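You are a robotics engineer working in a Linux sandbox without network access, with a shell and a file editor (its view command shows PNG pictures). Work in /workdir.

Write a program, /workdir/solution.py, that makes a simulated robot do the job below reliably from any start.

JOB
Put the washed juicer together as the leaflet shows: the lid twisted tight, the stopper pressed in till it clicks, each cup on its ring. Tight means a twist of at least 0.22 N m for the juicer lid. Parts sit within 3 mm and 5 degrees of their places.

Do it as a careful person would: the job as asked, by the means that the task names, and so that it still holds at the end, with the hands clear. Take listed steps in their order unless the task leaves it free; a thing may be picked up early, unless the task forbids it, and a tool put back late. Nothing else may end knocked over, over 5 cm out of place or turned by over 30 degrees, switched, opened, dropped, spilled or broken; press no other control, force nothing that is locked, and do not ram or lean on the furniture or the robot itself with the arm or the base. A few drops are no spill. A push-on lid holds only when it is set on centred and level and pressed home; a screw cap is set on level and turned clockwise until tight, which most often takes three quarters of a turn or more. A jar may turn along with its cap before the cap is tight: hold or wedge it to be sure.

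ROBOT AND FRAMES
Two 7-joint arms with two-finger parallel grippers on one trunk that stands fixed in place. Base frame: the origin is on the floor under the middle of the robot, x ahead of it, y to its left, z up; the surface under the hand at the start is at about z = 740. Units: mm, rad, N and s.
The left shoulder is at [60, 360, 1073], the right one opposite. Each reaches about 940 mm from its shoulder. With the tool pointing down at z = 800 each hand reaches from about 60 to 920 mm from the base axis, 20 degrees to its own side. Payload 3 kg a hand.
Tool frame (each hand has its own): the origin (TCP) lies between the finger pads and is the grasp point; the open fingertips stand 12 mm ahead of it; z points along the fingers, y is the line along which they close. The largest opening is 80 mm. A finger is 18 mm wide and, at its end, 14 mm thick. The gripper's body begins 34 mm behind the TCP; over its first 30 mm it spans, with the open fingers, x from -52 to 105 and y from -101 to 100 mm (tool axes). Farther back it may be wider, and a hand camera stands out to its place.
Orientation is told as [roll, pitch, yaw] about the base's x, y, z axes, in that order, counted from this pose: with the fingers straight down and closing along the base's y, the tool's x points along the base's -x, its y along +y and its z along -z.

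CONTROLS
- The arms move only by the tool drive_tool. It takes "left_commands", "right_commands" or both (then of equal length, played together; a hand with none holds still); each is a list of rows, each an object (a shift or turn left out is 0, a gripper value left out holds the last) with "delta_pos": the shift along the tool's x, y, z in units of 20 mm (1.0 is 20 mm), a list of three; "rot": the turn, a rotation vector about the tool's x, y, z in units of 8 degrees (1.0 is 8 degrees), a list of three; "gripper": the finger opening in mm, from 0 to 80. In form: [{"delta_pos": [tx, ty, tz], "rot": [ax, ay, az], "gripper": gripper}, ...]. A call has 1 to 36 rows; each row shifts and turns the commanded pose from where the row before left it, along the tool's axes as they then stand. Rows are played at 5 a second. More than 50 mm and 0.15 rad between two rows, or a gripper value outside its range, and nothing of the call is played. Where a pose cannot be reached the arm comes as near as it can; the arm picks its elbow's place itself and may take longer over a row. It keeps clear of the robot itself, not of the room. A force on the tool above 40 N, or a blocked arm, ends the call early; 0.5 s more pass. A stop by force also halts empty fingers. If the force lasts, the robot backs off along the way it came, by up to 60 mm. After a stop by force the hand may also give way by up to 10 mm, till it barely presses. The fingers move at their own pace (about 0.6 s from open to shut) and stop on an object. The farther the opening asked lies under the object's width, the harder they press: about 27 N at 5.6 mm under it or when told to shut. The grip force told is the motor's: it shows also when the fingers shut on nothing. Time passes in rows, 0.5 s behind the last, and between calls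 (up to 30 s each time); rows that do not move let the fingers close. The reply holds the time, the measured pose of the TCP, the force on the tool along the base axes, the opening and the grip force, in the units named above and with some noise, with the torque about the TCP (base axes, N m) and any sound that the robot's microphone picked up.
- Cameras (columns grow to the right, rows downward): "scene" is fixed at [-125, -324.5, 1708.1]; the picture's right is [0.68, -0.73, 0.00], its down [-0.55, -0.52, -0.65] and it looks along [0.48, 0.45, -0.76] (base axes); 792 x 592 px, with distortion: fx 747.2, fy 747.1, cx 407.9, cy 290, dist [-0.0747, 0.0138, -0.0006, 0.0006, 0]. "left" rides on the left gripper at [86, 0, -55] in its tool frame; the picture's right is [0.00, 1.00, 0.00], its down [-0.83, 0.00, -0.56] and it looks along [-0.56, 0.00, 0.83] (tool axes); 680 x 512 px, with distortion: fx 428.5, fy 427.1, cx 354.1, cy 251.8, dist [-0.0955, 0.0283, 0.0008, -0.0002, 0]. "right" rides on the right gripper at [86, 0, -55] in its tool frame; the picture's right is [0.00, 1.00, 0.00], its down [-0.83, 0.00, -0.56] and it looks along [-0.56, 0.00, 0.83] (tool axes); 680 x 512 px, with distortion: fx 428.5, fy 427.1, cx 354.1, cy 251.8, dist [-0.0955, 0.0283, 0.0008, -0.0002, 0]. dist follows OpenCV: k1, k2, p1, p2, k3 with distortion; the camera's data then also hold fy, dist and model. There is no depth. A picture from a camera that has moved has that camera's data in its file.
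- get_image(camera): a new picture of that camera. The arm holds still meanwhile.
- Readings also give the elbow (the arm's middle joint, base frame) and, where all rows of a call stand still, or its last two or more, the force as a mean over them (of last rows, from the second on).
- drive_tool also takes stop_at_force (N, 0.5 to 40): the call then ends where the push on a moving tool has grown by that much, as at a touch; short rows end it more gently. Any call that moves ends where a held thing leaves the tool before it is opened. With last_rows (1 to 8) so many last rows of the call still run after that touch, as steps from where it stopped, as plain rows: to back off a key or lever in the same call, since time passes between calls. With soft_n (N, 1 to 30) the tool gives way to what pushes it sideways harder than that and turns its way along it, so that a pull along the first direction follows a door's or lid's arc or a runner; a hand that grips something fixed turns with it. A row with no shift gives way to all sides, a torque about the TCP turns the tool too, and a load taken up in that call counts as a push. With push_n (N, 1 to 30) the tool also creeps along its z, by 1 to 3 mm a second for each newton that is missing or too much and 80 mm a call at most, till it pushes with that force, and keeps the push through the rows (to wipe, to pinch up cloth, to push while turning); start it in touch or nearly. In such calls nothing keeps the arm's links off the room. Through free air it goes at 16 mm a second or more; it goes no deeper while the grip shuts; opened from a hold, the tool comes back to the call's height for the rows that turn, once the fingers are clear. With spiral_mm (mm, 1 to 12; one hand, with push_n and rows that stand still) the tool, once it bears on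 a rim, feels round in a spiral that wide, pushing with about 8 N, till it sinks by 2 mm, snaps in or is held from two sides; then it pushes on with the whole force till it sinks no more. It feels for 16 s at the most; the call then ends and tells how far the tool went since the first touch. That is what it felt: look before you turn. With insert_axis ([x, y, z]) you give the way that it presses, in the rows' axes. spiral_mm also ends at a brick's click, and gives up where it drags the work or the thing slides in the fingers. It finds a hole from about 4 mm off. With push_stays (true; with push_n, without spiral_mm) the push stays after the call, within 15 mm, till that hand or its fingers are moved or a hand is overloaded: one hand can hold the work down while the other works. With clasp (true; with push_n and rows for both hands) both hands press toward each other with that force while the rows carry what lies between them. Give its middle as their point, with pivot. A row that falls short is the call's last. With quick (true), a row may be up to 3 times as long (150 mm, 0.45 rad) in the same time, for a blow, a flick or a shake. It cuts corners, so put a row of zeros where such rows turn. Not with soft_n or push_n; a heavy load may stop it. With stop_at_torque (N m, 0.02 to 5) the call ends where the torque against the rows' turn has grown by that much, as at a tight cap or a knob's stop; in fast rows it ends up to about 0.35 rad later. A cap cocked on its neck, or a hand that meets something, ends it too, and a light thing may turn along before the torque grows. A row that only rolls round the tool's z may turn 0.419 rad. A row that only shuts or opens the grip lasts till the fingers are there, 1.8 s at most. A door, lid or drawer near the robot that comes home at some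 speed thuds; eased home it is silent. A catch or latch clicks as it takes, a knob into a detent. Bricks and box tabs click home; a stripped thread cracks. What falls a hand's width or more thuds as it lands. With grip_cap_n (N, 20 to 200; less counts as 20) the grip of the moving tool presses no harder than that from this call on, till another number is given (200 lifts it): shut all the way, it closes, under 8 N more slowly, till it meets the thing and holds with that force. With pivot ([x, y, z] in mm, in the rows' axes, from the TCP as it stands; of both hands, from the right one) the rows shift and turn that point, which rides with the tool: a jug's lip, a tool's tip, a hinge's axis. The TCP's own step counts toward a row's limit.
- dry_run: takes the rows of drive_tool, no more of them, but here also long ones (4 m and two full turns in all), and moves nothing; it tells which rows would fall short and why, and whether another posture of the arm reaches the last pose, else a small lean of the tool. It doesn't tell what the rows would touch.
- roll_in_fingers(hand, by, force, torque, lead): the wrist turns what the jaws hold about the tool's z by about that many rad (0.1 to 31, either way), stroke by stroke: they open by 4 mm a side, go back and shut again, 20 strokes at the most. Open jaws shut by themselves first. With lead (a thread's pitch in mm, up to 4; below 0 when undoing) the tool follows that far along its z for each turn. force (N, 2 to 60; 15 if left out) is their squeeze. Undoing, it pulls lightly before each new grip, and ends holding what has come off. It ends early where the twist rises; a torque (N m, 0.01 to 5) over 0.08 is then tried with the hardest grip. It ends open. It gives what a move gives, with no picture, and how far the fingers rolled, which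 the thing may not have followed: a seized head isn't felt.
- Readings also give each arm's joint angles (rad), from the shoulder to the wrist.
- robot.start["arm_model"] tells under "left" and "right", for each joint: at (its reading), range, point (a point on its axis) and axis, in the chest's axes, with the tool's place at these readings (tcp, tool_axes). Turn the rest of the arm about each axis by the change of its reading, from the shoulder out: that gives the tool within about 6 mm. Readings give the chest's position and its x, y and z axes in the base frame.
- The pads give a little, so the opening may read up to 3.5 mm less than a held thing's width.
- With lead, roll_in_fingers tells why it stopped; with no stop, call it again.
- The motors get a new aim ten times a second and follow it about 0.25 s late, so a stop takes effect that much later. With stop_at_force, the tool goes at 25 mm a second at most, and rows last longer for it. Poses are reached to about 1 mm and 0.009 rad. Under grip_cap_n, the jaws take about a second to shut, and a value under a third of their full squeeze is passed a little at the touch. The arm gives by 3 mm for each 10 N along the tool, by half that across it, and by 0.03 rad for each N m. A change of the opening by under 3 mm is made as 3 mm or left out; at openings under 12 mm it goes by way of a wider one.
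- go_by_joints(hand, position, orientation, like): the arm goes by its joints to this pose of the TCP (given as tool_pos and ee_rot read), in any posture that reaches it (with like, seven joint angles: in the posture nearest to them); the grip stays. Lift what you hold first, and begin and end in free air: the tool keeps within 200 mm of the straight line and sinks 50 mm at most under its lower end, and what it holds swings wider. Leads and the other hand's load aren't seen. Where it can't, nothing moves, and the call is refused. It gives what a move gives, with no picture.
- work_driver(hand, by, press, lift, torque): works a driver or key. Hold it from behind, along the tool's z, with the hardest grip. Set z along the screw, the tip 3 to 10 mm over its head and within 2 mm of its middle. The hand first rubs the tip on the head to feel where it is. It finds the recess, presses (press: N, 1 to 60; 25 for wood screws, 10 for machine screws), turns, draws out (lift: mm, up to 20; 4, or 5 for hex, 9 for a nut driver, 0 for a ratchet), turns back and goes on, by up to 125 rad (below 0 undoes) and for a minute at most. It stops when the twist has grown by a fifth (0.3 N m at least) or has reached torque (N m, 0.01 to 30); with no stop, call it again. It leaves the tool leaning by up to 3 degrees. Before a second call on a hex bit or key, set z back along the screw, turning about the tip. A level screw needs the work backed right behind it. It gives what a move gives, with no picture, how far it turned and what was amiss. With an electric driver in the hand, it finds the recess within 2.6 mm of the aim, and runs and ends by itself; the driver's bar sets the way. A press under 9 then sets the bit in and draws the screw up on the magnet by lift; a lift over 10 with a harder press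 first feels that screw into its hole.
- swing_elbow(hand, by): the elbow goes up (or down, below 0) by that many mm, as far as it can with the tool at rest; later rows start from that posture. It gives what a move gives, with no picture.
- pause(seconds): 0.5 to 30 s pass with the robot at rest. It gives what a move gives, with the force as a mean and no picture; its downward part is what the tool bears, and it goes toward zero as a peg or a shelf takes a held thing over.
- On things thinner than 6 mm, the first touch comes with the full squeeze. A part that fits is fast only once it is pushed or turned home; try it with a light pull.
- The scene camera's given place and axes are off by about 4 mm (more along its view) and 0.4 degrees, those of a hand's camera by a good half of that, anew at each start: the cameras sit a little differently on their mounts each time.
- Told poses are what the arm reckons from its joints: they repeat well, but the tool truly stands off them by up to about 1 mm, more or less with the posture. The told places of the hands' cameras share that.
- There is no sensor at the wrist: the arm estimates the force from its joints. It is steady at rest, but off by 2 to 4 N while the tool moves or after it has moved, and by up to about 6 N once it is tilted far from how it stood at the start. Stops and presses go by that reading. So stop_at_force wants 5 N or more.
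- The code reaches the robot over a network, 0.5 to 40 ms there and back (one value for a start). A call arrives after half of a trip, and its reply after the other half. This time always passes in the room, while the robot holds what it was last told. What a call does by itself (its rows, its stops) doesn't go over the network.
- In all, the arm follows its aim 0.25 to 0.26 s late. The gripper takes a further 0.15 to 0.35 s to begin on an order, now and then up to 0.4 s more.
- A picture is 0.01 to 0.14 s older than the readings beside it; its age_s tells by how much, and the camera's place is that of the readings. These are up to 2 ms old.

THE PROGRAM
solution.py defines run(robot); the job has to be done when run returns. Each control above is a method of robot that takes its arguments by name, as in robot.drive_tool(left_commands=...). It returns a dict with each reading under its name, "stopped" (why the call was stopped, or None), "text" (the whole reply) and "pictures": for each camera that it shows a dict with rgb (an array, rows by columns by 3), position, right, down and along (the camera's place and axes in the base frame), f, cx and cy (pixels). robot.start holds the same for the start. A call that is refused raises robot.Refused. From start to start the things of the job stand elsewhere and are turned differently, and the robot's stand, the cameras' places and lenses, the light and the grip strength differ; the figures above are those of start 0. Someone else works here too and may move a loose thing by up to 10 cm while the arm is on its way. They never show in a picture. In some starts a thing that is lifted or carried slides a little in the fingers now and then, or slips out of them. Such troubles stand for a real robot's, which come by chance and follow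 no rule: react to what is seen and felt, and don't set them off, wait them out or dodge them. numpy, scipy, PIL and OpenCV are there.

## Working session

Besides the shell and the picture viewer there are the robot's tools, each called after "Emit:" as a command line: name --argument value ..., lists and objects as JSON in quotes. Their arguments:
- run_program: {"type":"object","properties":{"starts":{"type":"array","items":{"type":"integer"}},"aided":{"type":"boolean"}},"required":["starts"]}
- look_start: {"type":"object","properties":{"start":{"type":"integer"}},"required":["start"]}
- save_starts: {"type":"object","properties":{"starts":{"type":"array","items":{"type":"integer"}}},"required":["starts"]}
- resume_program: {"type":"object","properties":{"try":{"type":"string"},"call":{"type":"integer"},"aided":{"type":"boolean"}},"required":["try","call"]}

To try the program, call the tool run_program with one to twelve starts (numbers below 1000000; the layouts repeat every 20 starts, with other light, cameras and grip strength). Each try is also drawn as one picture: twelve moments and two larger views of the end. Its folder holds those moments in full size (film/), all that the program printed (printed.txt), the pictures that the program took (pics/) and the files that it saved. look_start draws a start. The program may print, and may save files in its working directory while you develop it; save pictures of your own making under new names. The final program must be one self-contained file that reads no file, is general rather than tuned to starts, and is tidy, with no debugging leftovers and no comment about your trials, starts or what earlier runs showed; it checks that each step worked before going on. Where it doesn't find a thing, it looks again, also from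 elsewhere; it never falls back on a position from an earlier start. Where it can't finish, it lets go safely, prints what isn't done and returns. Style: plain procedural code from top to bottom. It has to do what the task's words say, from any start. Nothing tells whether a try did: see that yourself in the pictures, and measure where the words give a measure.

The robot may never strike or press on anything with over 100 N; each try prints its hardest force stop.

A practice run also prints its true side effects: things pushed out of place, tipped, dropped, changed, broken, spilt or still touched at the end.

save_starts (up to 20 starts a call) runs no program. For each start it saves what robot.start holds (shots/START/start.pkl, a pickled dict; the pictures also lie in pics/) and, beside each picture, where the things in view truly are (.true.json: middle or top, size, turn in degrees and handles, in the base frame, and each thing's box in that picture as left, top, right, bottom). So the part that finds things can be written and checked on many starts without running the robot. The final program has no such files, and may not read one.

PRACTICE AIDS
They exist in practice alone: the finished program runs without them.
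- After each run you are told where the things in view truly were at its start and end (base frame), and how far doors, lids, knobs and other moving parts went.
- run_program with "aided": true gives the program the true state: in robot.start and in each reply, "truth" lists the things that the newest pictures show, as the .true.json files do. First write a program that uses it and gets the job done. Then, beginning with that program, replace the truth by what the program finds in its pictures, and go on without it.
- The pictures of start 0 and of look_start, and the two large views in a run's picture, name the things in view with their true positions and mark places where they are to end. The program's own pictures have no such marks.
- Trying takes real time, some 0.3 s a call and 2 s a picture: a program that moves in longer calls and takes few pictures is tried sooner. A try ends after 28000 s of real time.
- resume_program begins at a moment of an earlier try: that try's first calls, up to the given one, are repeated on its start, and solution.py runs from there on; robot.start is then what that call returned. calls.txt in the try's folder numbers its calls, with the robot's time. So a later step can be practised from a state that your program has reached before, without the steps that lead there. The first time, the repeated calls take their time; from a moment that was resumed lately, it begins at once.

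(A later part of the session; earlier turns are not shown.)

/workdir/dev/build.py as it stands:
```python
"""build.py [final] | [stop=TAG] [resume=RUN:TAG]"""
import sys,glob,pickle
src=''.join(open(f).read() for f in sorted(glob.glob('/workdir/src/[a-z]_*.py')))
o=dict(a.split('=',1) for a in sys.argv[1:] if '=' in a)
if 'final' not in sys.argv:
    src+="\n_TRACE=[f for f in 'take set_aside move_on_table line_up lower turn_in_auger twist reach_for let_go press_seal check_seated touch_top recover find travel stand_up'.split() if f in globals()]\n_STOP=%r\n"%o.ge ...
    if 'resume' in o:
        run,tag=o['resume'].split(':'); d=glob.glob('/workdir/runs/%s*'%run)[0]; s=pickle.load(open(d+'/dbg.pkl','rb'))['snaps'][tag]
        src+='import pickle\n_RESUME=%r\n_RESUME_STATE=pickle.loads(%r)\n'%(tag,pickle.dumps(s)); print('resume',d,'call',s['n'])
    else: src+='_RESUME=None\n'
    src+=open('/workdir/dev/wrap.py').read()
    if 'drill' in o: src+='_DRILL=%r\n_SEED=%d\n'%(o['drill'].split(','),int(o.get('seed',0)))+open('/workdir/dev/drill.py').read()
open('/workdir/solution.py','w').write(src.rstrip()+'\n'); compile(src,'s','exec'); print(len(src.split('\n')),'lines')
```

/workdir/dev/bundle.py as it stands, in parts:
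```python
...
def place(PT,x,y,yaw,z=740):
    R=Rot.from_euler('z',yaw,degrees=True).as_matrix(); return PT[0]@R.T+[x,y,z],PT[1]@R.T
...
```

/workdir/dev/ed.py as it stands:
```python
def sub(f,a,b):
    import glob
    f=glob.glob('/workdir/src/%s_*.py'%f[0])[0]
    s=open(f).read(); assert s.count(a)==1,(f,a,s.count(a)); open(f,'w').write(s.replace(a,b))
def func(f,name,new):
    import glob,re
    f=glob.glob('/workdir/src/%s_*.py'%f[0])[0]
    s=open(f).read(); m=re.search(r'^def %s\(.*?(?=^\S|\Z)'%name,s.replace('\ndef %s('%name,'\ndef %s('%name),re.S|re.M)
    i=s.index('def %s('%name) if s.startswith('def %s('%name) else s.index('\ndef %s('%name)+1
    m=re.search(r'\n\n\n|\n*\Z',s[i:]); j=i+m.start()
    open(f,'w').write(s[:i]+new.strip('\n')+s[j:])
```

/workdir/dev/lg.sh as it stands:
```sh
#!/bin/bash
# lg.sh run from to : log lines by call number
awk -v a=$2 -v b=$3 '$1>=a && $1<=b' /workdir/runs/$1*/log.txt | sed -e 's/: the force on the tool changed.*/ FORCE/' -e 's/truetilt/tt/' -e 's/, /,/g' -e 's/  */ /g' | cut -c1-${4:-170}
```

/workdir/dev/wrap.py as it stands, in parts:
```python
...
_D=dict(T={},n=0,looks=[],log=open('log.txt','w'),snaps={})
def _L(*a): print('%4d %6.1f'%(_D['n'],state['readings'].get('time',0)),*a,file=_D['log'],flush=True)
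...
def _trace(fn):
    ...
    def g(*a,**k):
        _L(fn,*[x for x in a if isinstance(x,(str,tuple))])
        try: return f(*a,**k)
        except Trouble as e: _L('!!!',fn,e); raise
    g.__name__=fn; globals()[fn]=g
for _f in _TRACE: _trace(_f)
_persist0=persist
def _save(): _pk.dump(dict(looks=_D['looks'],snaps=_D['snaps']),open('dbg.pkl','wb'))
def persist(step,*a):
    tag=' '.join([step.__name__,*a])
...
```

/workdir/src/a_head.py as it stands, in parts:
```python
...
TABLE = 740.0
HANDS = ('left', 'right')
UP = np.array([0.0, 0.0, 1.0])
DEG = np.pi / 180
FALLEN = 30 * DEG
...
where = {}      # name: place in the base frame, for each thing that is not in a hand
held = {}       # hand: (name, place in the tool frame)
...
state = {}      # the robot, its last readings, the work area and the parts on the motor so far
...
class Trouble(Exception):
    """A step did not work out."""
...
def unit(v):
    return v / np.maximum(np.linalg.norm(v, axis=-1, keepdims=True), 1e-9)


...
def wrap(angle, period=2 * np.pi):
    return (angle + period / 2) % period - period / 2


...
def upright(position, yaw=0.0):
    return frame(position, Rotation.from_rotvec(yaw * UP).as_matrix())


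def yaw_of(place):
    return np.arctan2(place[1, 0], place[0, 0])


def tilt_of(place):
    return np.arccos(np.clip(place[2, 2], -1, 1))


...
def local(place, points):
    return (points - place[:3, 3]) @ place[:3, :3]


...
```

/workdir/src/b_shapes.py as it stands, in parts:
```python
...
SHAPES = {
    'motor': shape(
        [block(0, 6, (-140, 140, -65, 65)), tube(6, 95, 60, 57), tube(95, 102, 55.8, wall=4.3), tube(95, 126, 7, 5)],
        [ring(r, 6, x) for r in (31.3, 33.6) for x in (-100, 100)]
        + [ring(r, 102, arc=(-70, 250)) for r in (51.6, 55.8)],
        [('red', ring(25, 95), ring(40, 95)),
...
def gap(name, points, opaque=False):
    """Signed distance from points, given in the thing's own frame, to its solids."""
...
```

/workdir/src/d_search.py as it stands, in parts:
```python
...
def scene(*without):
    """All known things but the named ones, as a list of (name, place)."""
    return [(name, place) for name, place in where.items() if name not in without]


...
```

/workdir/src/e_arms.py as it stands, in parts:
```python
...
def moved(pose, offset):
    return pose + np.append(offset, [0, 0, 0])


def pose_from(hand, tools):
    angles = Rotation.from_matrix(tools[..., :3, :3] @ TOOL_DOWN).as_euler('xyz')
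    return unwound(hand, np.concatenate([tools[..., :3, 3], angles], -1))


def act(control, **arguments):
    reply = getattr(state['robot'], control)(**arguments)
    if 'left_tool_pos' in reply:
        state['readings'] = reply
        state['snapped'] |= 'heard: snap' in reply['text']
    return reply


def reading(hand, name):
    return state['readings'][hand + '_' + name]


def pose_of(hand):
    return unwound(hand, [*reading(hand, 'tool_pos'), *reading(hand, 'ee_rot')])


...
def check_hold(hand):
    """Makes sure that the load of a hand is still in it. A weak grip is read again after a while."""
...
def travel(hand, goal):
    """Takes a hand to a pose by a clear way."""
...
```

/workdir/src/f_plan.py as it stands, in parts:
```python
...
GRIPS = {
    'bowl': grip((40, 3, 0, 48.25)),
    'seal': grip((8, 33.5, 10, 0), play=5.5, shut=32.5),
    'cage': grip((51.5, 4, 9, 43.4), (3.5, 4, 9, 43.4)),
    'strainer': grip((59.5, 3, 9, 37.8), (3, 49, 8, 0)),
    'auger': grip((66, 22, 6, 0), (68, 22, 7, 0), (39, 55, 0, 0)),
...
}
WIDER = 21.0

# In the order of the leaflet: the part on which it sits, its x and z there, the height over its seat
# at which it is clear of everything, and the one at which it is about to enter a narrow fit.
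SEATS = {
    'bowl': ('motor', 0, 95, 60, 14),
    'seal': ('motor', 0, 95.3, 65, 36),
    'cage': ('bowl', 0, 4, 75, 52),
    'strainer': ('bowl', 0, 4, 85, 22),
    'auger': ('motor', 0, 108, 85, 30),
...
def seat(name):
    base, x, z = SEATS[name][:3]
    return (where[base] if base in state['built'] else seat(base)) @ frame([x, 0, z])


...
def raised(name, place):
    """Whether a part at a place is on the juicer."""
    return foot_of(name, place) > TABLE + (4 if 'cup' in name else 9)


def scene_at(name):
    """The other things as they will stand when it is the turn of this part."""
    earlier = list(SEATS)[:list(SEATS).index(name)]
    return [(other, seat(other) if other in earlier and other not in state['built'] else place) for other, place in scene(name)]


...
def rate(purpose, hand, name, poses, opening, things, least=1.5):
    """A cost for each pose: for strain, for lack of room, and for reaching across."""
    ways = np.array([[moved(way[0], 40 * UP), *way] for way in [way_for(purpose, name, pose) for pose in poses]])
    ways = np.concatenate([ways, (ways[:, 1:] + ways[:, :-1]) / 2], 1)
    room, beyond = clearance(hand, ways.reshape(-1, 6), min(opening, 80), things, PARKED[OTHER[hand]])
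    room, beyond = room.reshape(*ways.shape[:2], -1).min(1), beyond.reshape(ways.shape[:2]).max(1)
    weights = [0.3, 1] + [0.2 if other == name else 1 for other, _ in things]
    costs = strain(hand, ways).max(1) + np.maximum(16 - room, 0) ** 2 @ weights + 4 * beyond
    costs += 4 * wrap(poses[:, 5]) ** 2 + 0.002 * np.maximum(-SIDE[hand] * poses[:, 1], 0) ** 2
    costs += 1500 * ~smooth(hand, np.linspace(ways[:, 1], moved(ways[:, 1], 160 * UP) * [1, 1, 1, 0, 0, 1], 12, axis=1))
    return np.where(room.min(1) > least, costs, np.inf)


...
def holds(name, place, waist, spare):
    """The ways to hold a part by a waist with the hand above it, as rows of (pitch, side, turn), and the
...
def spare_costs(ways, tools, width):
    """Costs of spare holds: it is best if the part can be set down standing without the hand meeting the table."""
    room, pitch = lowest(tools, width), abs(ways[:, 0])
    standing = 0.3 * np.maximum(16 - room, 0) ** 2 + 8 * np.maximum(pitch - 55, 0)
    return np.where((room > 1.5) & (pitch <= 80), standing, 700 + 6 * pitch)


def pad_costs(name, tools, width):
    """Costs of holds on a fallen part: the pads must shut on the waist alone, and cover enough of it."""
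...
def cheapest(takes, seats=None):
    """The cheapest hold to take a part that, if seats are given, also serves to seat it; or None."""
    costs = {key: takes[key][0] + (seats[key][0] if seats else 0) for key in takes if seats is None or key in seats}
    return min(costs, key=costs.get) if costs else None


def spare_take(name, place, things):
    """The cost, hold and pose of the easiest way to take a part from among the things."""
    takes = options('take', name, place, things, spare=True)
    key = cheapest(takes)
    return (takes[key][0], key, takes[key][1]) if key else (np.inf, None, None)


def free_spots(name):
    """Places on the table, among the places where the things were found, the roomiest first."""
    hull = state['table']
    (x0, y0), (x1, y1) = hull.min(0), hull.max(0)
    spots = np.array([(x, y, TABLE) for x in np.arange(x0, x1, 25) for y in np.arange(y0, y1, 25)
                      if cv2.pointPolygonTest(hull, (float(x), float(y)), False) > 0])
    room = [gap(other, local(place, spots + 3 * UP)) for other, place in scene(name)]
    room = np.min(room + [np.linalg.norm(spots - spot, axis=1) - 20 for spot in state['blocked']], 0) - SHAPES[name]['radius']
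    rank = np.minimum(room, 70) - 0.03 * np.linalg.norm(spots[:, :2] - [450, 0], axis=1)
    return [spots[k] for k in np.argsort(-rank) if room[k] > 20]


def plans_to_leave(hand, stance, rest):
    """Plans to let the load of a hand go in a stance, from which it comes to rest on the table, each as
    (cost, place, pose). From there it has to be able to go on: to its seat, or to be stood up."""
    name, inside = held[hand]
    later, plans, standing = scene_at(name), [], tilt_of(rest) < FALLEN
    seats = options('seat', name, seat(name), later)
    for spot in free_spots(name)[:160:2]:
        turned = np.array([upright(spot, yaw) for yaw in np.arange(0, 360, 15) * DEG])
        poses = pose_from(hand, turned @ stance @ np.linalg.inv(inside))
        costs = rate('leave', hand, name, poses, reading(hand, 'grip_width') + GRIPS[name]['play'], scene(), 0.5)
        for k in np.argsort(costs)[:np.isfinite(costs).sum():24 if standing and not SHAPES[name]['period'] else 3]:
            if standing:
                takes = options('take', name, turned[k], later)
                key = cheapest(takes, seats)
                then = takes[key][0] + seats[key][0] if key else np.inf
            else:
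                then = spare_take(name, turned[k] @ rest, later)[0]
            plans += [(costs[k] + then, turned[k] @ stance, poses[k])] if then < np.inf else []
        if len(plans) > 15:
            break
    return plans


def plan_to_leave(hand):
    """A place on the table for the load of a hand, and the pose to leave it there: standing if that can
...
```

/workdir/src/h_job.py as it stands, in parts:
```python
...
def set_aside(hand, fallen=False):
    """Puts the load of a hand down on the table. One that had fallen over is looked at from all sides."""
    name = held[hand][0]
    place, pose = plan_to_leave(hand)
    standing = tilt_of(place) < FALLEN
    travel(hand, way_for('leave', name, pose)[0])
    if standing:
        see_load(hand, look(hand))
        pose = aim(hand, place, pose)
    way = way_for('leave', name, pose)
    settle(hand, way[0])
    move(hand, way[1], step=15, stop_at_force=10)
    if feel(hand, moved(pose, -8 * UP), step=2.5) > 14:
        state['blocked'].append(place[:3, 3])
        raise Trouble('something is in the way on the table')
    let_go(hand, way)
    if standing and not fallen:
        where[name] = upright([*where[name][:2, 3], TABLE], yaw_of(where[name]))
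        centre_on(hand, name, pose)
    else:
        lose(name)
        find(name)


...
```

```bash
cd /workdir/dev && export OMP_NUM_THREADS=1 OPENBLAS_NUM_THREADS=1; ./lg.sh 026 622 627 170; cat > _e.py <<'EOF'
from ed import *
sub('f',"@ weights + 4 * beyond","@ weights + 4 * beyond + 0.3 * beyond ** 2")
sub('f',"standing, 700 + 6 * pitch)","standing, NOT_STANDING + 6 * pitch)")
sub('f',"WIDER = 21.0\n","WIDER = 21.0\nNOT_STANDING = 700.0\n")
func('f','options','''
def options(purpose, name, place, things, spare=False, limit=np.inf):
    """The cost and the best pose for each way to hold a part at a place, by (hand, waist, pitch, side, turn).
    Holds that cost more than the limit in themselves are left out."""
    period, x, fallen, found = SHAPES[name]['period'], SEATS[name][1], tilt_of(place) > FALLEN, {}
    for waist in GRIPS[name]['waists'][:None if spare and fallen else 1]:
        ways, tools = holds(name, place, waist, spare)
        own = 200 * wrap(ways[:, 2] * DEG, np.pi / 2) ** 2 * (name == 'gate')
        if spare and len(ways):
            own += spare_costs(ways, tools, waist[1]) + (pad_costs(name, tools, waist[1]) if fallen else 0)
        ways, tools, own = ways[own < limit], tools[own < limit], own[own < limit]
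        for hand in HANDS if len(ways) else ():
            poses = pose_from(hand, place @ tools)
            opening = waist[1] + (WIDER if purpose == 'take' else GRIPS[name]['play'])
            costs = own + rate(purpose, hand, name, poses, opening, things + [(name, place)], -1 if raised(name, place) else 1.5)
            if spare:
                costs += 100 * poses[:, 4] ** 2 + 1500 * poses[:, 3] ** 2
            if purpose == 'seat':
                best_yaw = yaw_of(place) + ((0 if x * GRIPS[name]['pitch'] > 0 else np.pi) if x else np.pi / 2)
                costs += 60 * wrap(poses[:, 5] - best_yaw, 2 * np.pi if x else np.pi) ** 2
            for (pitch, side, turn), cost, pose in zip(ways.tolist(), costs, poses):
                key = (hand, waist, pitch, side, turn % round(period / DEG) if period else 0)
                cost += 150 * state['failed'].count((name, key))
                if cost < found.get(key, (np.inf,))[0]:
                    found[key] = (cost, pose)
    return found
''')
sub('f','''def spare_take(name, place, things):''','''def spare_take(name, place, things, limit=np.inf):''')
sub('f',"things, spare=True)","things, True, limit)")
func('f','free_spots','''
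def free_spots(name):
    """Places on the table, among the places where the things were found, the roomiest first."""
    hull, chosen = state['table'], []
    (x0, y0), (x1, y1) = hull.min(0), hull.max(0)
    spots = np.array([(x, y, TABLE) for x in np.arange(x0, x1, 20) for y in np.arange(y0, y1, 20)
                      if cv2.pointPolygonTest(hull, (float(x), float(y)), False) > 0])
    room = [gap(other, local(place, spots + 3 * UP)) for other, place in scene(name)]
    room = np.min(room + [np.linalg.norm(spots - spot, axis=1) - 20 for spot in state['blocked']], 0) - SHAPES[name]['radius']
    for k in np.argsort(0.03 * np.linalg.norm(spots[:, :2] - [480, 0], axis=1) - np.minimum(room, 70)):
        if room[k] > 20 and all(np.linalg.norm(spots[k] - spot) > 50 for spot in chosen):
            chosen.append(spots[k])
    return chosen[:40]
''')
func('f','plans_to_leave','''
def plans_to_leave(hand, stance, rest):
    """Plans to let the load of a hand go in a stance, from which it comes to rest on the table, each as
    (cost, place, pose). From there it has to be able to go on: to its seat, or to be stood up."""
    name, inside = held[hand]
    standing, plans = tilt_of(rest) < FALLEN, []
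    later = scene_at(name) if standing else scene()
    seats = options('seat', name, seat(name), later) if standing else None
    for spot in free_spots(name):
        turned = np.array([upright(spot, yaw) for yaw in np.arange(0, 360, 15) * DEG])
        poses = pose_from(hand, turned @ stance @ np.linalg.inv(inside))
        costs = rate('leave', hand, name, poses, reading(hand, 'grip_width') + GRIPS[name]['play'], scene(), 0.5)
        for k in np.argsort(costs)[:np.isfinite(costs).sum():24 if standing and not SHAPES[name]['period'] else 3]:
            if standing:
                takes = options('take', name, turned[k], later)
                key = cheapest(takes, seats)
                then = takes[key][0] + seats[key][0] if key else np.inf
            else:
                then = min(spare_take(name, turned[k] @ rest, later, NOT_STANDING)[0], 2 * NOT_STANDING)
            plans += [(costs[k] + then, turned[k] @ stance, poses[k])] if then < np.inf else []
        if sum(plan[0] < NOT_STANDING for plan in plans) > 9 or len(plans) > 100:
            break
    return plans
''')
sub('h','''    standing = tilt_of(place) < FALLEN
    travel(''','''    standing = tilt_of(place) < FALLEN
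    state['blocked'].append(place[:3, 3])
    travel(''')
sub('h','''        state['blocked'].append(place[:3, 3])
        raise Trouble('something is in the way on the table')
''','''        raise Trouble('something is in the way on the table')
    state['blocked'].pop()
''')
EOF
python _e.py; cat > drill.py <<'EOF'

# ================= practice: let parts drop on purpose in the course of the job
_take1=take
def take(name,key,pose):
    _take1(name,key,pose); hand=key[0]
    if 'todo' not in _D:
        x=int(abs(state['robot'].start['right_tool_pos'][0])*10); _D['R']=np.random.default_rng(x+_SEED)
        _D['todo']=[str(n) for n in _D['R'].choice(_DRILL,_COUNT,replace=False)]; print('drops',_D['todo'])
    if name in _D['todo']:
        _D['todo'].remove(name); R=_D['R']; p=pose_of(hand); goal=moved(p,[0,0,R.uniform(50,130)])
        goal[4]+=R.uniform(15,35)*DEG*(-1 if p[4]>0.3 else 1); goal[:2]+=unit(where['motor'][:2,3]-p[:2])*R.uniform(0,30)
        try: travel(hand,goal)
        except Trouble:
            if hand not in held: raise
        act('drive_tool',**{hand+'_commands':[{'gripper':min(reading(hand,'grip_width')+25,80)},{},{},{}]})
        _L('!!! DROPPED',name); check_hold(hand)
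EOF
python - <<'EOF'
s=open('build.py').read()
s=s.replace("""'_DRILL=%r\\n_SEED=%d\\n'%(o['drill'].split(','),int(o.get('seed',0)))""","""'_DRILL=%r\\n_SEED=%d\\n_COUNT=%d\\n'%(o['drill'].split(','),int(o.get('seed',0)),int(o.get('count',1)))""")
open('build.py','w').write(s)
EOF
(timeout 570 python fake2.py gate,auger,pusher,hopper 0 10 > /tmp/f1.txt 2>&1 & timeout 570 python fake2.py "stopper,strainer,pulp cup" 0 10 > /tmp/f2.txt 2>&1; timeout 300 python fake.py $(seq 20 39) >> /tmp/f2.txt;  wait); cat /tmp/f1.txt /tmp/f2.txt | sed 's/\[The juicer is put together.\]/OK/' | cut -c1-220
```

```text
 622 1102.6 . r 1 [837.1,-326.5,789.9] [-0.1,-20.2,30.0] F [2.3,-1.3,-0.8] Tz 0.08 w 24.5 0.2 el 16 stops so far: 4
 623 1103.4 . r 1 [836.0,-325.5,790.1] [-0.1,-20.2,30.0] F [2.0,-1.3,-1.8] Tz 0.07 w 24.5 0.1 el 16 stops so far: 4
 624 1105.1 . r 3 [836.2,-325.7,790.2] [0.2,-20.1,29.9] F [2.6,-0.3,-1.2] Tz 0.0 w 3.7 28.6 el 16 stops so far: 4
 625 1106.6 . r 3 [836.9,-326.4,819.7] [0.2,-20.1,29.9] F [0.8,1.0,0.5] Tz -0.04 w 0.0 22.3 el 16 stops so far: 4 | stopped in row 3 (right hand): the held thing left the
 626 1108.6 !!! take the hopper is not in the right hand
 627 1111.5 . r 5 [836.7,-326.1,879.7] [0.2,-20.1,29.9] F [1.5,-0.1,-1.8] Tz 0.0 w 0.0 22.5 el 13 stops so far: 4
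  gate 5 (0, 90) [730.0, 34.0] [Trouble: no hand can get at the gate]
  gate 6 (0, 90) [642.0, -50.0] [Trouble: no hand can get at the gate]
gate ok 8/10 takes 2.8 61s
auger ok 10/10 takes 2.3 38s
pusher ok 10/10 takes 2.2 32s
hopper ok 10/10 takes 2.5 42s
stopper ok 10/10 takes 2.4 66s
strainer ok 10/10 takes 2.3 22s
pulp cup ok 10/10 takes 1.8 17s
20 bow:l6 sea:l53 cag:l83 str:l26 aug:l74 lid:l22 RELAY( gat:l12 ->[542, -75]) gat:r19 sto:l104 hop:r6 pus:l18 pul:r35 jui:l39 OK l0/280 r0/270 rows 1387 9s
21 bow:l5 sea:l68 cag:l72 str:l32 aug:l73 lid:r6 RELAY( gat:l5 ->[382, -88]) gat:r45 sto:l139 hop:r26 pus:l24 pul:r35 jui:l38 OK l0/270 r0/280 rows 1451 8s
22 bow:l9 sea:l294 cag:l10 str:l12 aug:l24 lid:r6 RELAY( gat:r16 ->[631, -166]) gat:r11 sto:l73 hop:r12 pus:r13 pul:r41 jui:l43 OK l0/269 r4/280 rows 1478 9s
23 bow:l7 sea:r67 cag:l49 str:l30 aug:r45 lid:r46 gat:r20 sto:l29 hop:r9 pus:r18 pul:r38 jui:l38 OK l0/280 r0/270 rows 1343 8s
24 bow:l6 sea:l73 cag:l17 str:l24 aug:r44 lid:r6 RELAY( gat:l16 ->[383, -100]) gat:r30 sto:r23 hop:r7 pus:r32 pul:r35 jui:l48 OK l0/280 r0/270 rows 1475 10s
25 RELAY( gat:r374 ->[492, -202]) bow:l5 sea:r79 cag:l9 str:l18 aug:l24 lid:r6 gat:r33 sto:l32 hop:r7 pus:r38 pul:r36 jui:l35 OK l0/270 r0/270 rows 1492 10s
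26 RELAY( gat:r10 ->[470, 218]) bow:l9 sea:r154 cag:r22 str:l52 aug:r50 lid:r6 gat:r101 sto:l31 hop:r39 pus:r45 pul:r35 jui:l38 OK l0/270 r0/270 rows 1517 10s
27 bow:l9 sea:l65 cag:r50 str:l34 RELAY( aug:r94 ->[341, -116]) aug:l49 lid:r6 RELAY( gat:r39 ->[341, -56]) gat:r38 RELAY( sto:l297 ->[581, 264]) sto:l23 hop:r19 pus:r25 pul:r35 jui:l38 OK l0/280 r0/270 rows 1632 12s
28 bow:l10 sea:l79 cag:l12 str:l37 aug:l27 lid:r6 gat:r89 sto:l25 hop:r8 pus:l49 pul:r35 jui:l36 OK l0/270 r25/270 rows 1368 7s
29 bow:l31 sea:l47 cag:l9 str:l20 aug:l47 lid:r6 gat:r101 sto:l19 hop:r48 pus:l145 pul:r40 jui:l41 OK l0/280 r68/270 rows 1448 8s
30 RELAY( gat:r321 ->[451, 234]) bow:l9 sea:r78 cag:l77 str:l79 aug:l39 lid:r12 gat:r141 sto:l34 hop:l52 pus:r20 pul:r38 jui:l38 OK l0/270 r0/270 rows 1535 13s
31 bow:l9 sea:r67 cag:l50 str:l55 aug:r71 lid:r6 RELAY( gat:l48 ->[410, 167]) gat:r62 sto:l42 hop:r9 pus:r15 pul:r35 jui:l38 OK l0/270 r0/270 rows 1458 12s
32 RELAY( bow:l1659 ->[792, 399]) bow:l8 sea:l53 cag:l10 str:l22 RELAY( aug:r22 ->[512, -21]) aug:l23 RELAY( lid:r9 ->[532, 139]) lid:l6 gat:r36 RELAY( sto:r15 ->[612, -21]) sto:l13 RELAY( hop:r6 ->[512, -41]) hop:l6 pus
33 bow:l9 sea:r170 cag:l23 str:l64 aug:r35 lid:r9 gat:r80 RELAY( sto:r162 ->[365, 117]) sto:l43 hop:r25 pus:r7 pul:r37 jui:l35 OK l0/270 r0/270 rows 1519 8s
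34 bow:l6 sea:l70 cag:l37 str:l25 aug:r38 lid:r6 RELAY( gat:l24 ->[439, -112]) gat:r28 sto:l25 hop:r7 pus:r37 pul:r37 jui:l80 OK l0/280 r0/270 rows 1455 7s
35 bow:l16 sea:r38 cag:l79 str:l33 aug:r73 lid:r12 RELAY( gat:r21 ->[481, -179]) gat:r36 sto:l40 hop:r15 pus:l12 pul:r35 jui:l43 OK l0/270 r0/270 rows 1541 7s
36 bow:l7 sea:r95 cag:l21 str:l7 aug:r40 lid:r6 gat:r35 sto:l60 hop:r22 pus:r19 pul:r36 jui:l35 OK l0/270 r0/270 rows 1393 8s
37 bow:l13 sea:l88 cag:l9 str:l18 aug:r47 lid:r6 RELAY( gat:r16 ->[472, -121]) gat:l39 sto:r106 hop:r50 pus:r7 pul:r36 RELAY( jui:l23 ->[472, -121]) jui:r39 OK l0/280 r0/270 rows 1550 10s
38 bow:l10 sea:l46 cag:l40 str:r30 aug:r27 lid:r6 gat:r32 sto:l51 hop:r9 pus:r34 pul:r35 jui:l41 OK l0/269 r0/270 rows 1334 6s
39 bow:l14 sea:l91 cag:l29 str:l76 aug:r70 lid:r6 RELAY( gat:r53 ->[492, -188]) gat:r24 sto:l19 hop:r11 pus:l10 pul:r38 jui:l39 OK l0/270 r0/270 rows 1435 7s
```

```bash
cd /workdir/dev && python - <<'EOF'
s=open('wrap.py').read()
s=s.replace("""        except Trouble as e: _L('!!!',fn,e); raise
""","""        except Trouble as e:
            if not hasattr(e,'told'):
                e.told=1; _L('!!!',fn,e); _D.setdefault('msgs',[]).append(str(e))
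                if 'to be seen' in str(e) and _D['msgs'].count(str(e))>1: print('Trouble twice:',e); raise SystemExit
            raise
""")
open('wrap.py','w').write(s)
EOF
cd ..; python dev/build.py "drill=gate,gate,stopper,stopper,auger,pusher,strainer,hopper,pulp cup,juice cup" seed=1 count=1
```

```text
1805 lines
```

Emit:
run_program --starts '[41,43,65,46,47,49,50,51,72,53,54,55]' --aided true

```text
start 41: the simulator could not run this start; take another

start 43: the simulator could not run this start; take another

start 65: the simulator could not run this start; take another

start 46: the simulator could not run this start; take another

start 47: the simulator could not run this start; take another

start 49: the simulator could not run this start; take another

start 50: the simulator could not run this start; take another

start 51: the simulator could not run this start; take another

start 72: the simulator could not run this start; take another

start 53: the simulator could not run this start; take another

start 54: the program did not end by itself; ended at 50 s after 52 calls; force stops 0; side effects: none; picture: runs/027_start54/film.png
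truly, at the start (base frame, mm): juicer motor middle [596.0, -9.0, 803.0], turned -92.0 degrees; juicer bowl middle [688.0, 265.0, 765.0], turned -82.0 degrees; shaft seal middle [702.0, 88.0, 746.0], turned -89.0 degrees; sweeper cage middle [444.0, 267.0, 767.0], turned 85.0 degrees; juice strainer middle [476.0, 391.0, 772.0], turned -35.0 degrees; juicer auger middle [443.0, -148.0, 777.0], turned -7.0 degrees; feed hopper middle [772.0, -331.0, 762.0], turned -25.0 degrees; food pusher middle [419.0, -298.0, 784.0], turned 115.0 degrees; pulp gate middle [526.0, 159.0, 756.0], turned -98.0 degrees; juice cup middle [842.0, 355.0, 778.0], turned 23.0 degrees; pulp cup middle [553.0, -392.0, 778.0], turned -152.0 degrees; juicer lid middle [613.0, -252.0, 787.0], turned -136.0 degrees; spout stopper middle [558.0, 199.0, 752.0], turned -15.0 degrees; stopper block middle [485.0, 0.0, 749.0], turned -90.0 degrees; juicer leaflet middle [899.0, 25.0, 873.0], turned -92.0 degrees
truly, at the end (base frame, mm): juicer motor middle [596.0, -9.0, 803.0], turned -92.0 degrees; juicer bowl middle [688.0, 265.0, 765.0], turned -82.0 degrees; shaft seal middle [702.0, 88.0, 746.0], turned -89.0 degrees; sweeper cage middle [444.0, 267.0, 767.0], turned 85.0 degrees; juice strainer middle [476.0, 391.0, 772.0], turned -35.0 degrees; juicer auger middle [443.0, -148.0, 777.0], turned -7.0 degrees; feed hopper middle [772.0, -331.0, 762.0], turned -25.0 degrees; food pusher middle [419.0, -298.0, 784.0], turned 115.0 degrees; pulp gate middle [526.0, 159.0, 756.0], turned -98.0 degrees; juice cup middle [842.0, 355.0, 778.0], turned 23.0 degrees; pulp cup middle [553.0, -392.0, 778.0], turned -152.0 degrees; juicer lid middle [613.0, -252.0, 787.0], turned -136.0 degrees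; spout stopper middle [558.0, 199.0, 752.0], turned -15.0 degrees; stopper block middle [485.0, 0.0, 749.0], turned -90.0 degrees

start 55: the simulator could not run this start; take another
```

```bash
cd /workdir; free -m; ps aux --sort=-rss | head -8; ls runs | tail -15; ls -la runs/027_start54; tail -20 runs/027_start54/printed.txt; df -h /workdir | tail -1; du -sh runs
```

```text
               total        used        free      shared  buff/cache   available
Mem:            3984         308        3748          13         103        3675
Swap:              0           0           0
USER       PID %CPU %MEM    VSZ   RSS TTY      STAT START   TIME COMMAND
root         1  0.4  0.3  66620 13916 ?        S<Ll Dec25   1:41 /process_api --firecracker-init --addr 0.0.0.0:2024 --max-ws-buffer-size 32768 --block-local-connections --log-vsock-port 5002 --control-vsock-port 5001 --listen-vsock-port 2024 --tcp-readiness-only --auth-required
agent    12964  0.0  0.1   7112  4228 ?        R    02:42   0:00 ps aux --sort=-rss
agent    12965  0.0  0.0   7696  3276 ?        S    02:42   0:00 head -8
agent      444  0.0  0.0   6036  3248 ?        Ss   Dec25   0:00 bash /dev/fd/3
agent    12959  0.0  0.0   6036  3240 ?        S    02:42   0:00 bash /dev/fd/3
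agent    12960  0.0  0.0   5776  2688 ?        S    02:42   0:00 bash /dev/fd/3
024_start57
025_start57
026_start57
027_start41
027_start43
027_start46
027_start47
027_start49
027_start50
027_start51
027_start53
027_start54
027_start55
027_start65
027_start72
total 1324
drwxr-xr-x  4 agent agent    4096 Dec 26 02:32 .
drwxr-xr-x 64 agent agent    4096 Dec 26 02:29 ..
-rw-r--r--  1 agent agent    1004 Jan  1  1970 calls.txt
drwxr-xr-x  2 agent agent    4096 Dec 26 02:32 film
-rw-r--r--  1 agent agent 1236385 Jan  1  1970 film.png
-rw-r--r--  1 agent agent    2446 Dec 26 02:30 log.txt
drwxr-xr-x  2 agent agent    4096 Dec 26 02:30 pics
-rw-r--r--  1 agent agent       0 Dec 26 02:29 printed.txt
-rw-r--r--  1 agent agent   90828 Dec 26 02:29 solution.py
/dev/vda        252G  3.8G   78G   5% /
2.0G	runs
```

```bash
cd /workdir; wc -l src/*; cat src/a_*.py src/b_*.py
```

```text
   82 src/a_head.py
  164 src/b_shapes.py
  199 src/c_vision.py
  180 src/d_search.py
  269 src/e_arms.py
  249 src/f_plan.py
  167 src/g_look.py
  398 src/h_job.py
 1708 total
"""Puts the slow juicer together in the order of its leaflet.

Lengths are in mm and angles in rad. The place of a thing is a 4 x 4 matrix with its origin in the
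middle of the thing's foot. The pose of a hand is [x, y, z, roll, pitch, yaw], as the robot reads it.
"""
import cv2
import numpy as np
from scipy.ndimage import map_coordinates
from scipy.spatial.transform import Rotation

TABLE = 740.0
HANDS = ('left', 'right')
UP = np.array([0.0, 0.0, 1.0])
DEG = np.pi / 180
FALLEN = 30 * DEG
TOOL_DOWN = np.diag([-1.0, 1.0, -1.0])

where = {}      # name: place in the base frame, for each thing that is not in a hand
held = {}       # hand: (name, place in the tool frame)
mount = {}      # camera: correction of its place
state = {}      # the robot, its last readings, the work area and the parts on the motor so far
rng = np.random.default_rng(0)


class Trouble(Exception):
    """A step did not work out."""


# ---------------------------------------------------------------- geometry

def unit(v):
    return v / np.maximum(np.linalg.norm(v, axis=-1, keepdims=True), 1e-9)


def heading(angle):
    return np.array([np.cos(angle), np.sin(angle), 0.0])


def wrap(angle, period=2 * np.pi):
    return (angle + period / 2) % period - period / 2


def frame(position, rotation=np.eye(3)):
    place = np.eye(4)
    place[:3, :3], place[:3, 3] = rotation, position
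    return place


def upright(position, yaw=0.0):
    return frame(position, Rotation.from_rotvec(yaw * UP).as_matrix())


def yaw_of(place):
    return np.arctan2(place[1, 0], place[0, 0])


def tilt_of(place):
    return np.arccos(np.clip(place[2, 2], -1, 1))


def carry(place, points):
    return points @ place[:3, :3].T + place[:3, 3]


def local(place, points):
    return (points - place[:3, 3]) @ place[:3, :3]


def shifted(twist, pivot):
    """The motion that turns by twist[3:] about the pivot and shifts by twist[:3]."""
    turn = Rotation.from_rotvec(twist[3:]).as_matrix()
    return frame(pivot - turn @ pivot + twist[:3], turn)


def tool_axes(poses):
    return Rotation.from_euler('xyz', np.asarray(poses)[..., 3:]).as_matrix() @ TOOL_DOWN


def tool_frame(pose):
    return frame(pose[:3], tool_axes(pose))


# ---------------------------------------------------------------- shapes of the things

def tube(z0, z1, r0, r1=None, wall=99.0, x=0.0, clear=False):
    """An upright round solid with the radius r0 at the height z0 and r1 at z1."""
    return dict(z=(z0, z1), low=(r0,), high=(r1 or r0,), wall=wall, x=x, clear=clear)


def block(z0, z1, low, high=None):
    """A solid between two rectangles, each given as (x0, x1, y0, y1)."""
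    return dict(z=(z0, z1), low=low, high=high or low, clear=False)


def ring(r, z, x=0.0, y=0.0, arc=(0, 360)):
    """Points along a level circle, each with its tangent."""
    count = int(max(r, 12) * (arc[1] - arc[0]) * DEG / 3)
    a = (arc[0] + (np.arange(count) + 0.5) * (arc[1] - arc[0]) / count) * DEG
    return np.stack([x + r * np.cos(a), y + r * np.sin(a), z + 0 * a, -np.sin(a), np.cos(a), 0 * a], 1)


def line(a, b, step=2.5):
    """Points along a straight edge, each with its tangent."""
    a, b = np.array(a, float), np.array(b, float)
    length = np.linalg.norm(b - a)
    along = np.linspace(1.5, length - 1.5, max(3, int(length / step)))[:, None]
    return np.hstack([a + along * unit(b - a), 0 * along + unit(b - a)])


def outline(z, x0, x1, y0, y1, step=2.5):
    corners = [(x0, y0, z), (x1, y0, z), (x1, y1, z), (x0, y1, z)]
    return np.vstack([line(corners[i - 1], corners[i], step) for i in range(4)])


def posts(z0, z1, x0, x1, y0, y1):
    return np.vstack([line((x, y, z0), (x, y, z1)) for x in (x0, x1) for y in (y0, y1)])


def shape(solids, marks, paint, edges=(), flanks=(), period=None, rests=()):
    """Marks are the level edges that show from above. Flanks are cones, (r0, z0, r1, z1, x), whose
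    outline depends on the viewpoint. The period is the turn after which the thing looks the same.
    Rests are its tilts, in degrees about its x and y, when it has fallen over."""
    skin = []
    for solid in solids:
        z0, z1 = solid['z']
        for t in np.linspace(0, 1, int((z1 - z0) / 9) + 2):
            size = (1 - t) * np.array(solid['low']) + t * np.array(solid['high'])
            z = z0 + t * (z1 - z0)
            skin.append(ring(size[0], z, solid['x'])[::2] if len(size) == 1 else outline(z, *size, step=7))
    skin = np.vstack(skin)[:, :3]
    middle = (skin.min(0) + skin.max(0)) / 2
    return dict(solids=solids, marks=np.vstack(marks), edges=np.vstack([*marks, *edges]), flanks=flanks, rests=rests,
                paint=[(colour, np.vstack(points)[:, :3]) for colour, *points in paint], period=period,
                skin=skin, middle=middle, reach=np.linalg.norm(skin - middle, axis=1).max(),
                radius=np.hypot(skin[:, 0], skin[:, 1]).max(), height=skin[:, 2].max())


def cup(clear, paint, edges):
    return shape([tube(0, 76, 26.8, 29.7, 2.5, clear=clear), tube(0, 4, 26.8, clear=clear)],
                 [ring(30, 75.6), ring(27.15, 75.7)], paint, [ring(27.1, 0.4), *edges], [(27.1, 0, 29.9, 76, 0)],
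                 rests=[(0, 88), (0, 180)])


SHAPES = {
    'motor': shape(
        [block(0, 6, (-140, 140, -65, 65)), tube(6, 95, 60, 57), tube(95, 102, 55.8, wall=4.3), tube(95, 126, 7, 5)],
        [ring(r, 6, x) for r in (31.3, 33.6) for x in (-100, 100)]
        + [ring(r, 102, arc=(-70, 250)) for r in (51.6, 55.8)],
        [('red', ring(25, 95), ring(40, 95)),
         ('light', *[line((x - 18, y, 6), (x + 18, y, 6)) for x in (-100, 100) for y in (-45, -41)])],
        [line((-105, y, 6), (105, y, 6), 6) for y in (-65, 65)] + [line((x, -30, 6), (x, 30, 6)) for x in (-140, 140)],
        period=2 * np.pi),
    'leaflet': shape(
        [block(0, 265, (-210, 210, -96, 96), (-210, 210, 52, 56))],
        [line((-210, -96, 1), (210, -96, 1), 5)],
        [('red', [(x, -80.6, 28) for x in (-162, -42, 106, 136)], [(x, -37.6, 105) for x in (-162, -82, 0, 162)]),
         ('dark', [(x, -80.6, 28) for x in (56, 66, 86, 156)]), ('light', [(x, -80.6, 28) for x in (-110, -95, 10, 30)])],
        [line((x, -96, 1), (x, 52, 265), 5) for x in (-210, 210)], period=2 * np.pi),
    'block': shape(
        [block(0, 18, (-20, 20, -20, 20))], [outline(18, -20, 20, -20, 20), ring(6.5, 18)],
        [('tan', ring(14, 18))], [outline(0, -20, 20, -20, 20), posts(0, 18, -20, 20, -20, 20)], period=np.pi / 2),
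    'hopper': shape(
        [tube(0, 16, 28.7, wall=3), tube(16, 36.5, 28.7, 44.5, 5), tube(36.5, 45, 44.5, wall=3.3)],
        [ring(44.8, 45.2), ring(41.1, 45.1)], [('red', ring(43, 45), ring(33, 29))],
        [ring(44.8, 36.4), ring(41.1, 36.5), ring(20.9, 15.7), ring(29, 1)],
        [(29, 0, 29, 16, 0), (44.7, 36.5, 44.7, 45, 0)], rests=[(0, 67), (0, 180)]),
    'bowl': shape(
        [tube(0, 50, 49.5, wall=2.5, clear=True), tube(0, 4, 49.5, wall=37), tube(0, 29, 11.5, x=-90),
         block(10, 24, (-82, -49, -8, 8)), block(0, 16, (-11, 11, -56, -49)), block(8, 12, (49, 92, -16, 16)),
         block(12, 30, (48, 93, -16.5, -14.5)), block(12, 30, (48, 93, 14.5, 16.5))],
        [ring(49.5, 50), ring(47, 50), ring(49.5, 4), ring(12.8, 4), ring(11.5, 29, -90), ring(6, 29, -90),
         outline(16, -11, 11, -56, -49), *[line((50, y, 30), (93, y, 30)) for y in (-16.8, 16.8)]],
        [('orange', outline(16, -9, 9, -55, -51)), ('dark', ring(30, 4), ring(8, 29, -90))],
        [line((-79, y, 24), (-52, y, 24)) for y in (-8, 8)] + [line((50, y, 30), (93, y, 30)) for y in (-14.4, 14.4)],
        [(10.8, 0, 11.5, 29, -90), (49.5, 0, 49.5, 50, 0)], period=2 * np.pi, rests=[(-90, 0), (0, 180)]),
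    'seal': shape(
        [tube(0, 4, 12, wall=3.5), tube(4, 12, 17.7, wall=9.2)], [ring(18.1, 11.3), ring(8.5, 11.8)], [('white', ring(13, 12))],
        [ring(18.1, 3.6), ring(9, 0)], [(18.1, 4, 18.1, 12, 0)], rests=[(0, 90), (0, 180)]),
    'gate': shape(
        [block(0, 2.2, (-3.5, 3.5, -13.3, 13.3), (-5, 5, -13.3, 13.3)), block(2.2, 32, (-5, 5, -13.3, 13.3))],
        [outline(31.8, -4.95, 4.95, -13.1, 13.1, 1.5)], [('yellow', outline(32, -2, 2, -10.5, 10.5))],
        [outline(0.1, -3.55, 3.55, -13.1, 13.1, 1.5), posts(2, 31, -4.95, 4.95, -13.1, 13.1),
         *[line((x, -13.1, 2.2), (x, 13.1, 2.2), 1) for x in (-4.95, 4.95)]],
        period=np.pi, rests=[(0, 90), (90, 0)]),
    'stopper': shape(
        [tube(0, 11.5, 5.8), tube(11.5, 21.5, 11), tube(21.5, 24, 11, 9)], [ring(11.1, 21.6)], [('orange', ring(7, 24))],
        [ring(9.4, 23.4), ring(11, 11.5), ring(5.7, 0)], [(11, 11.5, 11, 21.5, 0), (5.9, 0, 5.9, 11.5, 0)],
        rests=[(0, 66), (0, 90), (0, 180)]),
    'auger': shape(
        [tube(0, 30, 19.5, 27), tube(30, 48, 28), tube(48, 58, 27, 20), tube(58, 74, 11)],
        [ring(11, 72.6)], [('brown', ring(6, 74), ring(17, 58))],
        [ring(11, 57.5), ring(20, -0.5)], [(11, 58, 11, 74, 0)], rests=[(0, 80), (0, 120)]),
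    'cage': shape(
        [tube(0, 6, 45.5, wall=4.3), tube(6, 44, 45.5, wall=4.3, clear=True), tube(44, 55, 45.5, wall=4.3)],
        [ring(r, z) for r in (45.5, 41.2) for z in (55, 6)], [('light', ring(43.5, 55))],
        [ring(45.5, 44), ring(41.2, 44), ring(45.5, 0.5)], rests=[(0, 90), (0, 180)]),
    'strainer': shape(
        [tube(0, 8, 24.5, wall=6.2), tube(8, 51.5, 24.5, 37.5, 2), tube(51.5, 63.5, 39.5, wall=3.3)],
        [ring(39.5, 63.5), ring(36.2, 63.5)], [('dark', ring(37.8, 63.5))],
        [ring(39.5, 51.5), ring(36, 52.3), ring(18.4, 7), ring(25, 1.5)],
        [(24.5, 8, 37.5, 51, 0), (39.5, 51.5, 39.5, 63.5, 0)], rests=[(0, 74), (0, 180)]),
    'lid': shape(
        [tube(0, 14, 53.7, wall=3.3), tube(14, 36, 49.7, wall=2.5, clear=True),
         tube(36, 50, 49.7, 24.6, 5, clear=True), tube(50, 95, 24.6, wall=4, clear=True)],
        [ring(24.6, 95), ring(20.8, 95), ring(53.7, 14), ring(49.7, 36.3), ring(20.8, 50)], [('plain', ring(35, 44))],
        [ring(53.7, 0), ring(47.2, 14), ring(24.7, 50.8)], [(24.6, 50, 24.6, 95, 0)], rests=[(0, 113)]),
    'pulp cup': cup(False, [('dark', ring(28, 76), ring(10, 60))], []),
    'pusher': shape(
        [tube(0, 43, 19), tube(43, 50, 19, 25), tube(50, 53, 25), tube(53, 86, 14), tube(86, 88, 14, 11)],
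        [ring(13.9, 85), ring(25, 52.5)], [('dark', ring(7, 88), ring(20, 53))],
        [ring(19, -1), ring(13.9, 52.8)], [(13.9, 53, 13.9, 85, 0), (19.4, 0, 19.4, 43, 0)],
        rests=[(0, 84), (0, 108)]),
    'juice cup': cup(True, [('plain', ring(28, 76))], [ring(24.1, 3.8)]),
    'finger': shape(
        [block(-12, 12, (-9, 9, 0, 16), (-9, 9, 0, 14)), block(-36, -12, (-11, 11, 2, 30), (-10, 10, 0, 18))],
        [outline(12, -9, 9, 0, 14)], []),
}


def laid_down(name, rotation):
    """The place of a thing that is turned so, with its middle over the origin and its lowest point on it."""
    model = SHAPES[name]
    return frame(-np.append((rotation @ model['middle'])[:2], (model['skin'] @ rotation[2]).min()), rotation)


def gap(name, points, opaque=False):
    """Signed distance from points, given in the thing's own frame, to its solids."""
    x, y, z = points[..., 0], points[..., 1], points[..., 2]
    nearest = np.full(x.shape, np.inf)
    for solid in SHAPES[name]['solids']:
        if opaque and solid['clear']:
            continue
        z0, z1 = solid['z']
        t = np.clip((z - z0) / (z1 - z0), 0, 1)
        size = [a + t * (b - a) for a, b in zip(solid['low'], solid['high'])]
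        if len(size) == 1:
            beyond = np.hypot(x - solid['x'], y) - size[0]
            apart = [np.maximum(beyond, -beyond - solid['wall'])]
        else:
            apart = [np.maximum(size[0] - x, x - size[1]), np.maximum(size[2] - y, y - size[3])]
        apart.append(np.maximum(z0 - z, z - z1))
        outside = np.sqrt(sum(np.maximum(d, 0) ** 2 for d in apart))
        nearest = np.minimum(nearest, outside + np.minimum(np.maximum.reduce(apart), 0))
    return nearest
```

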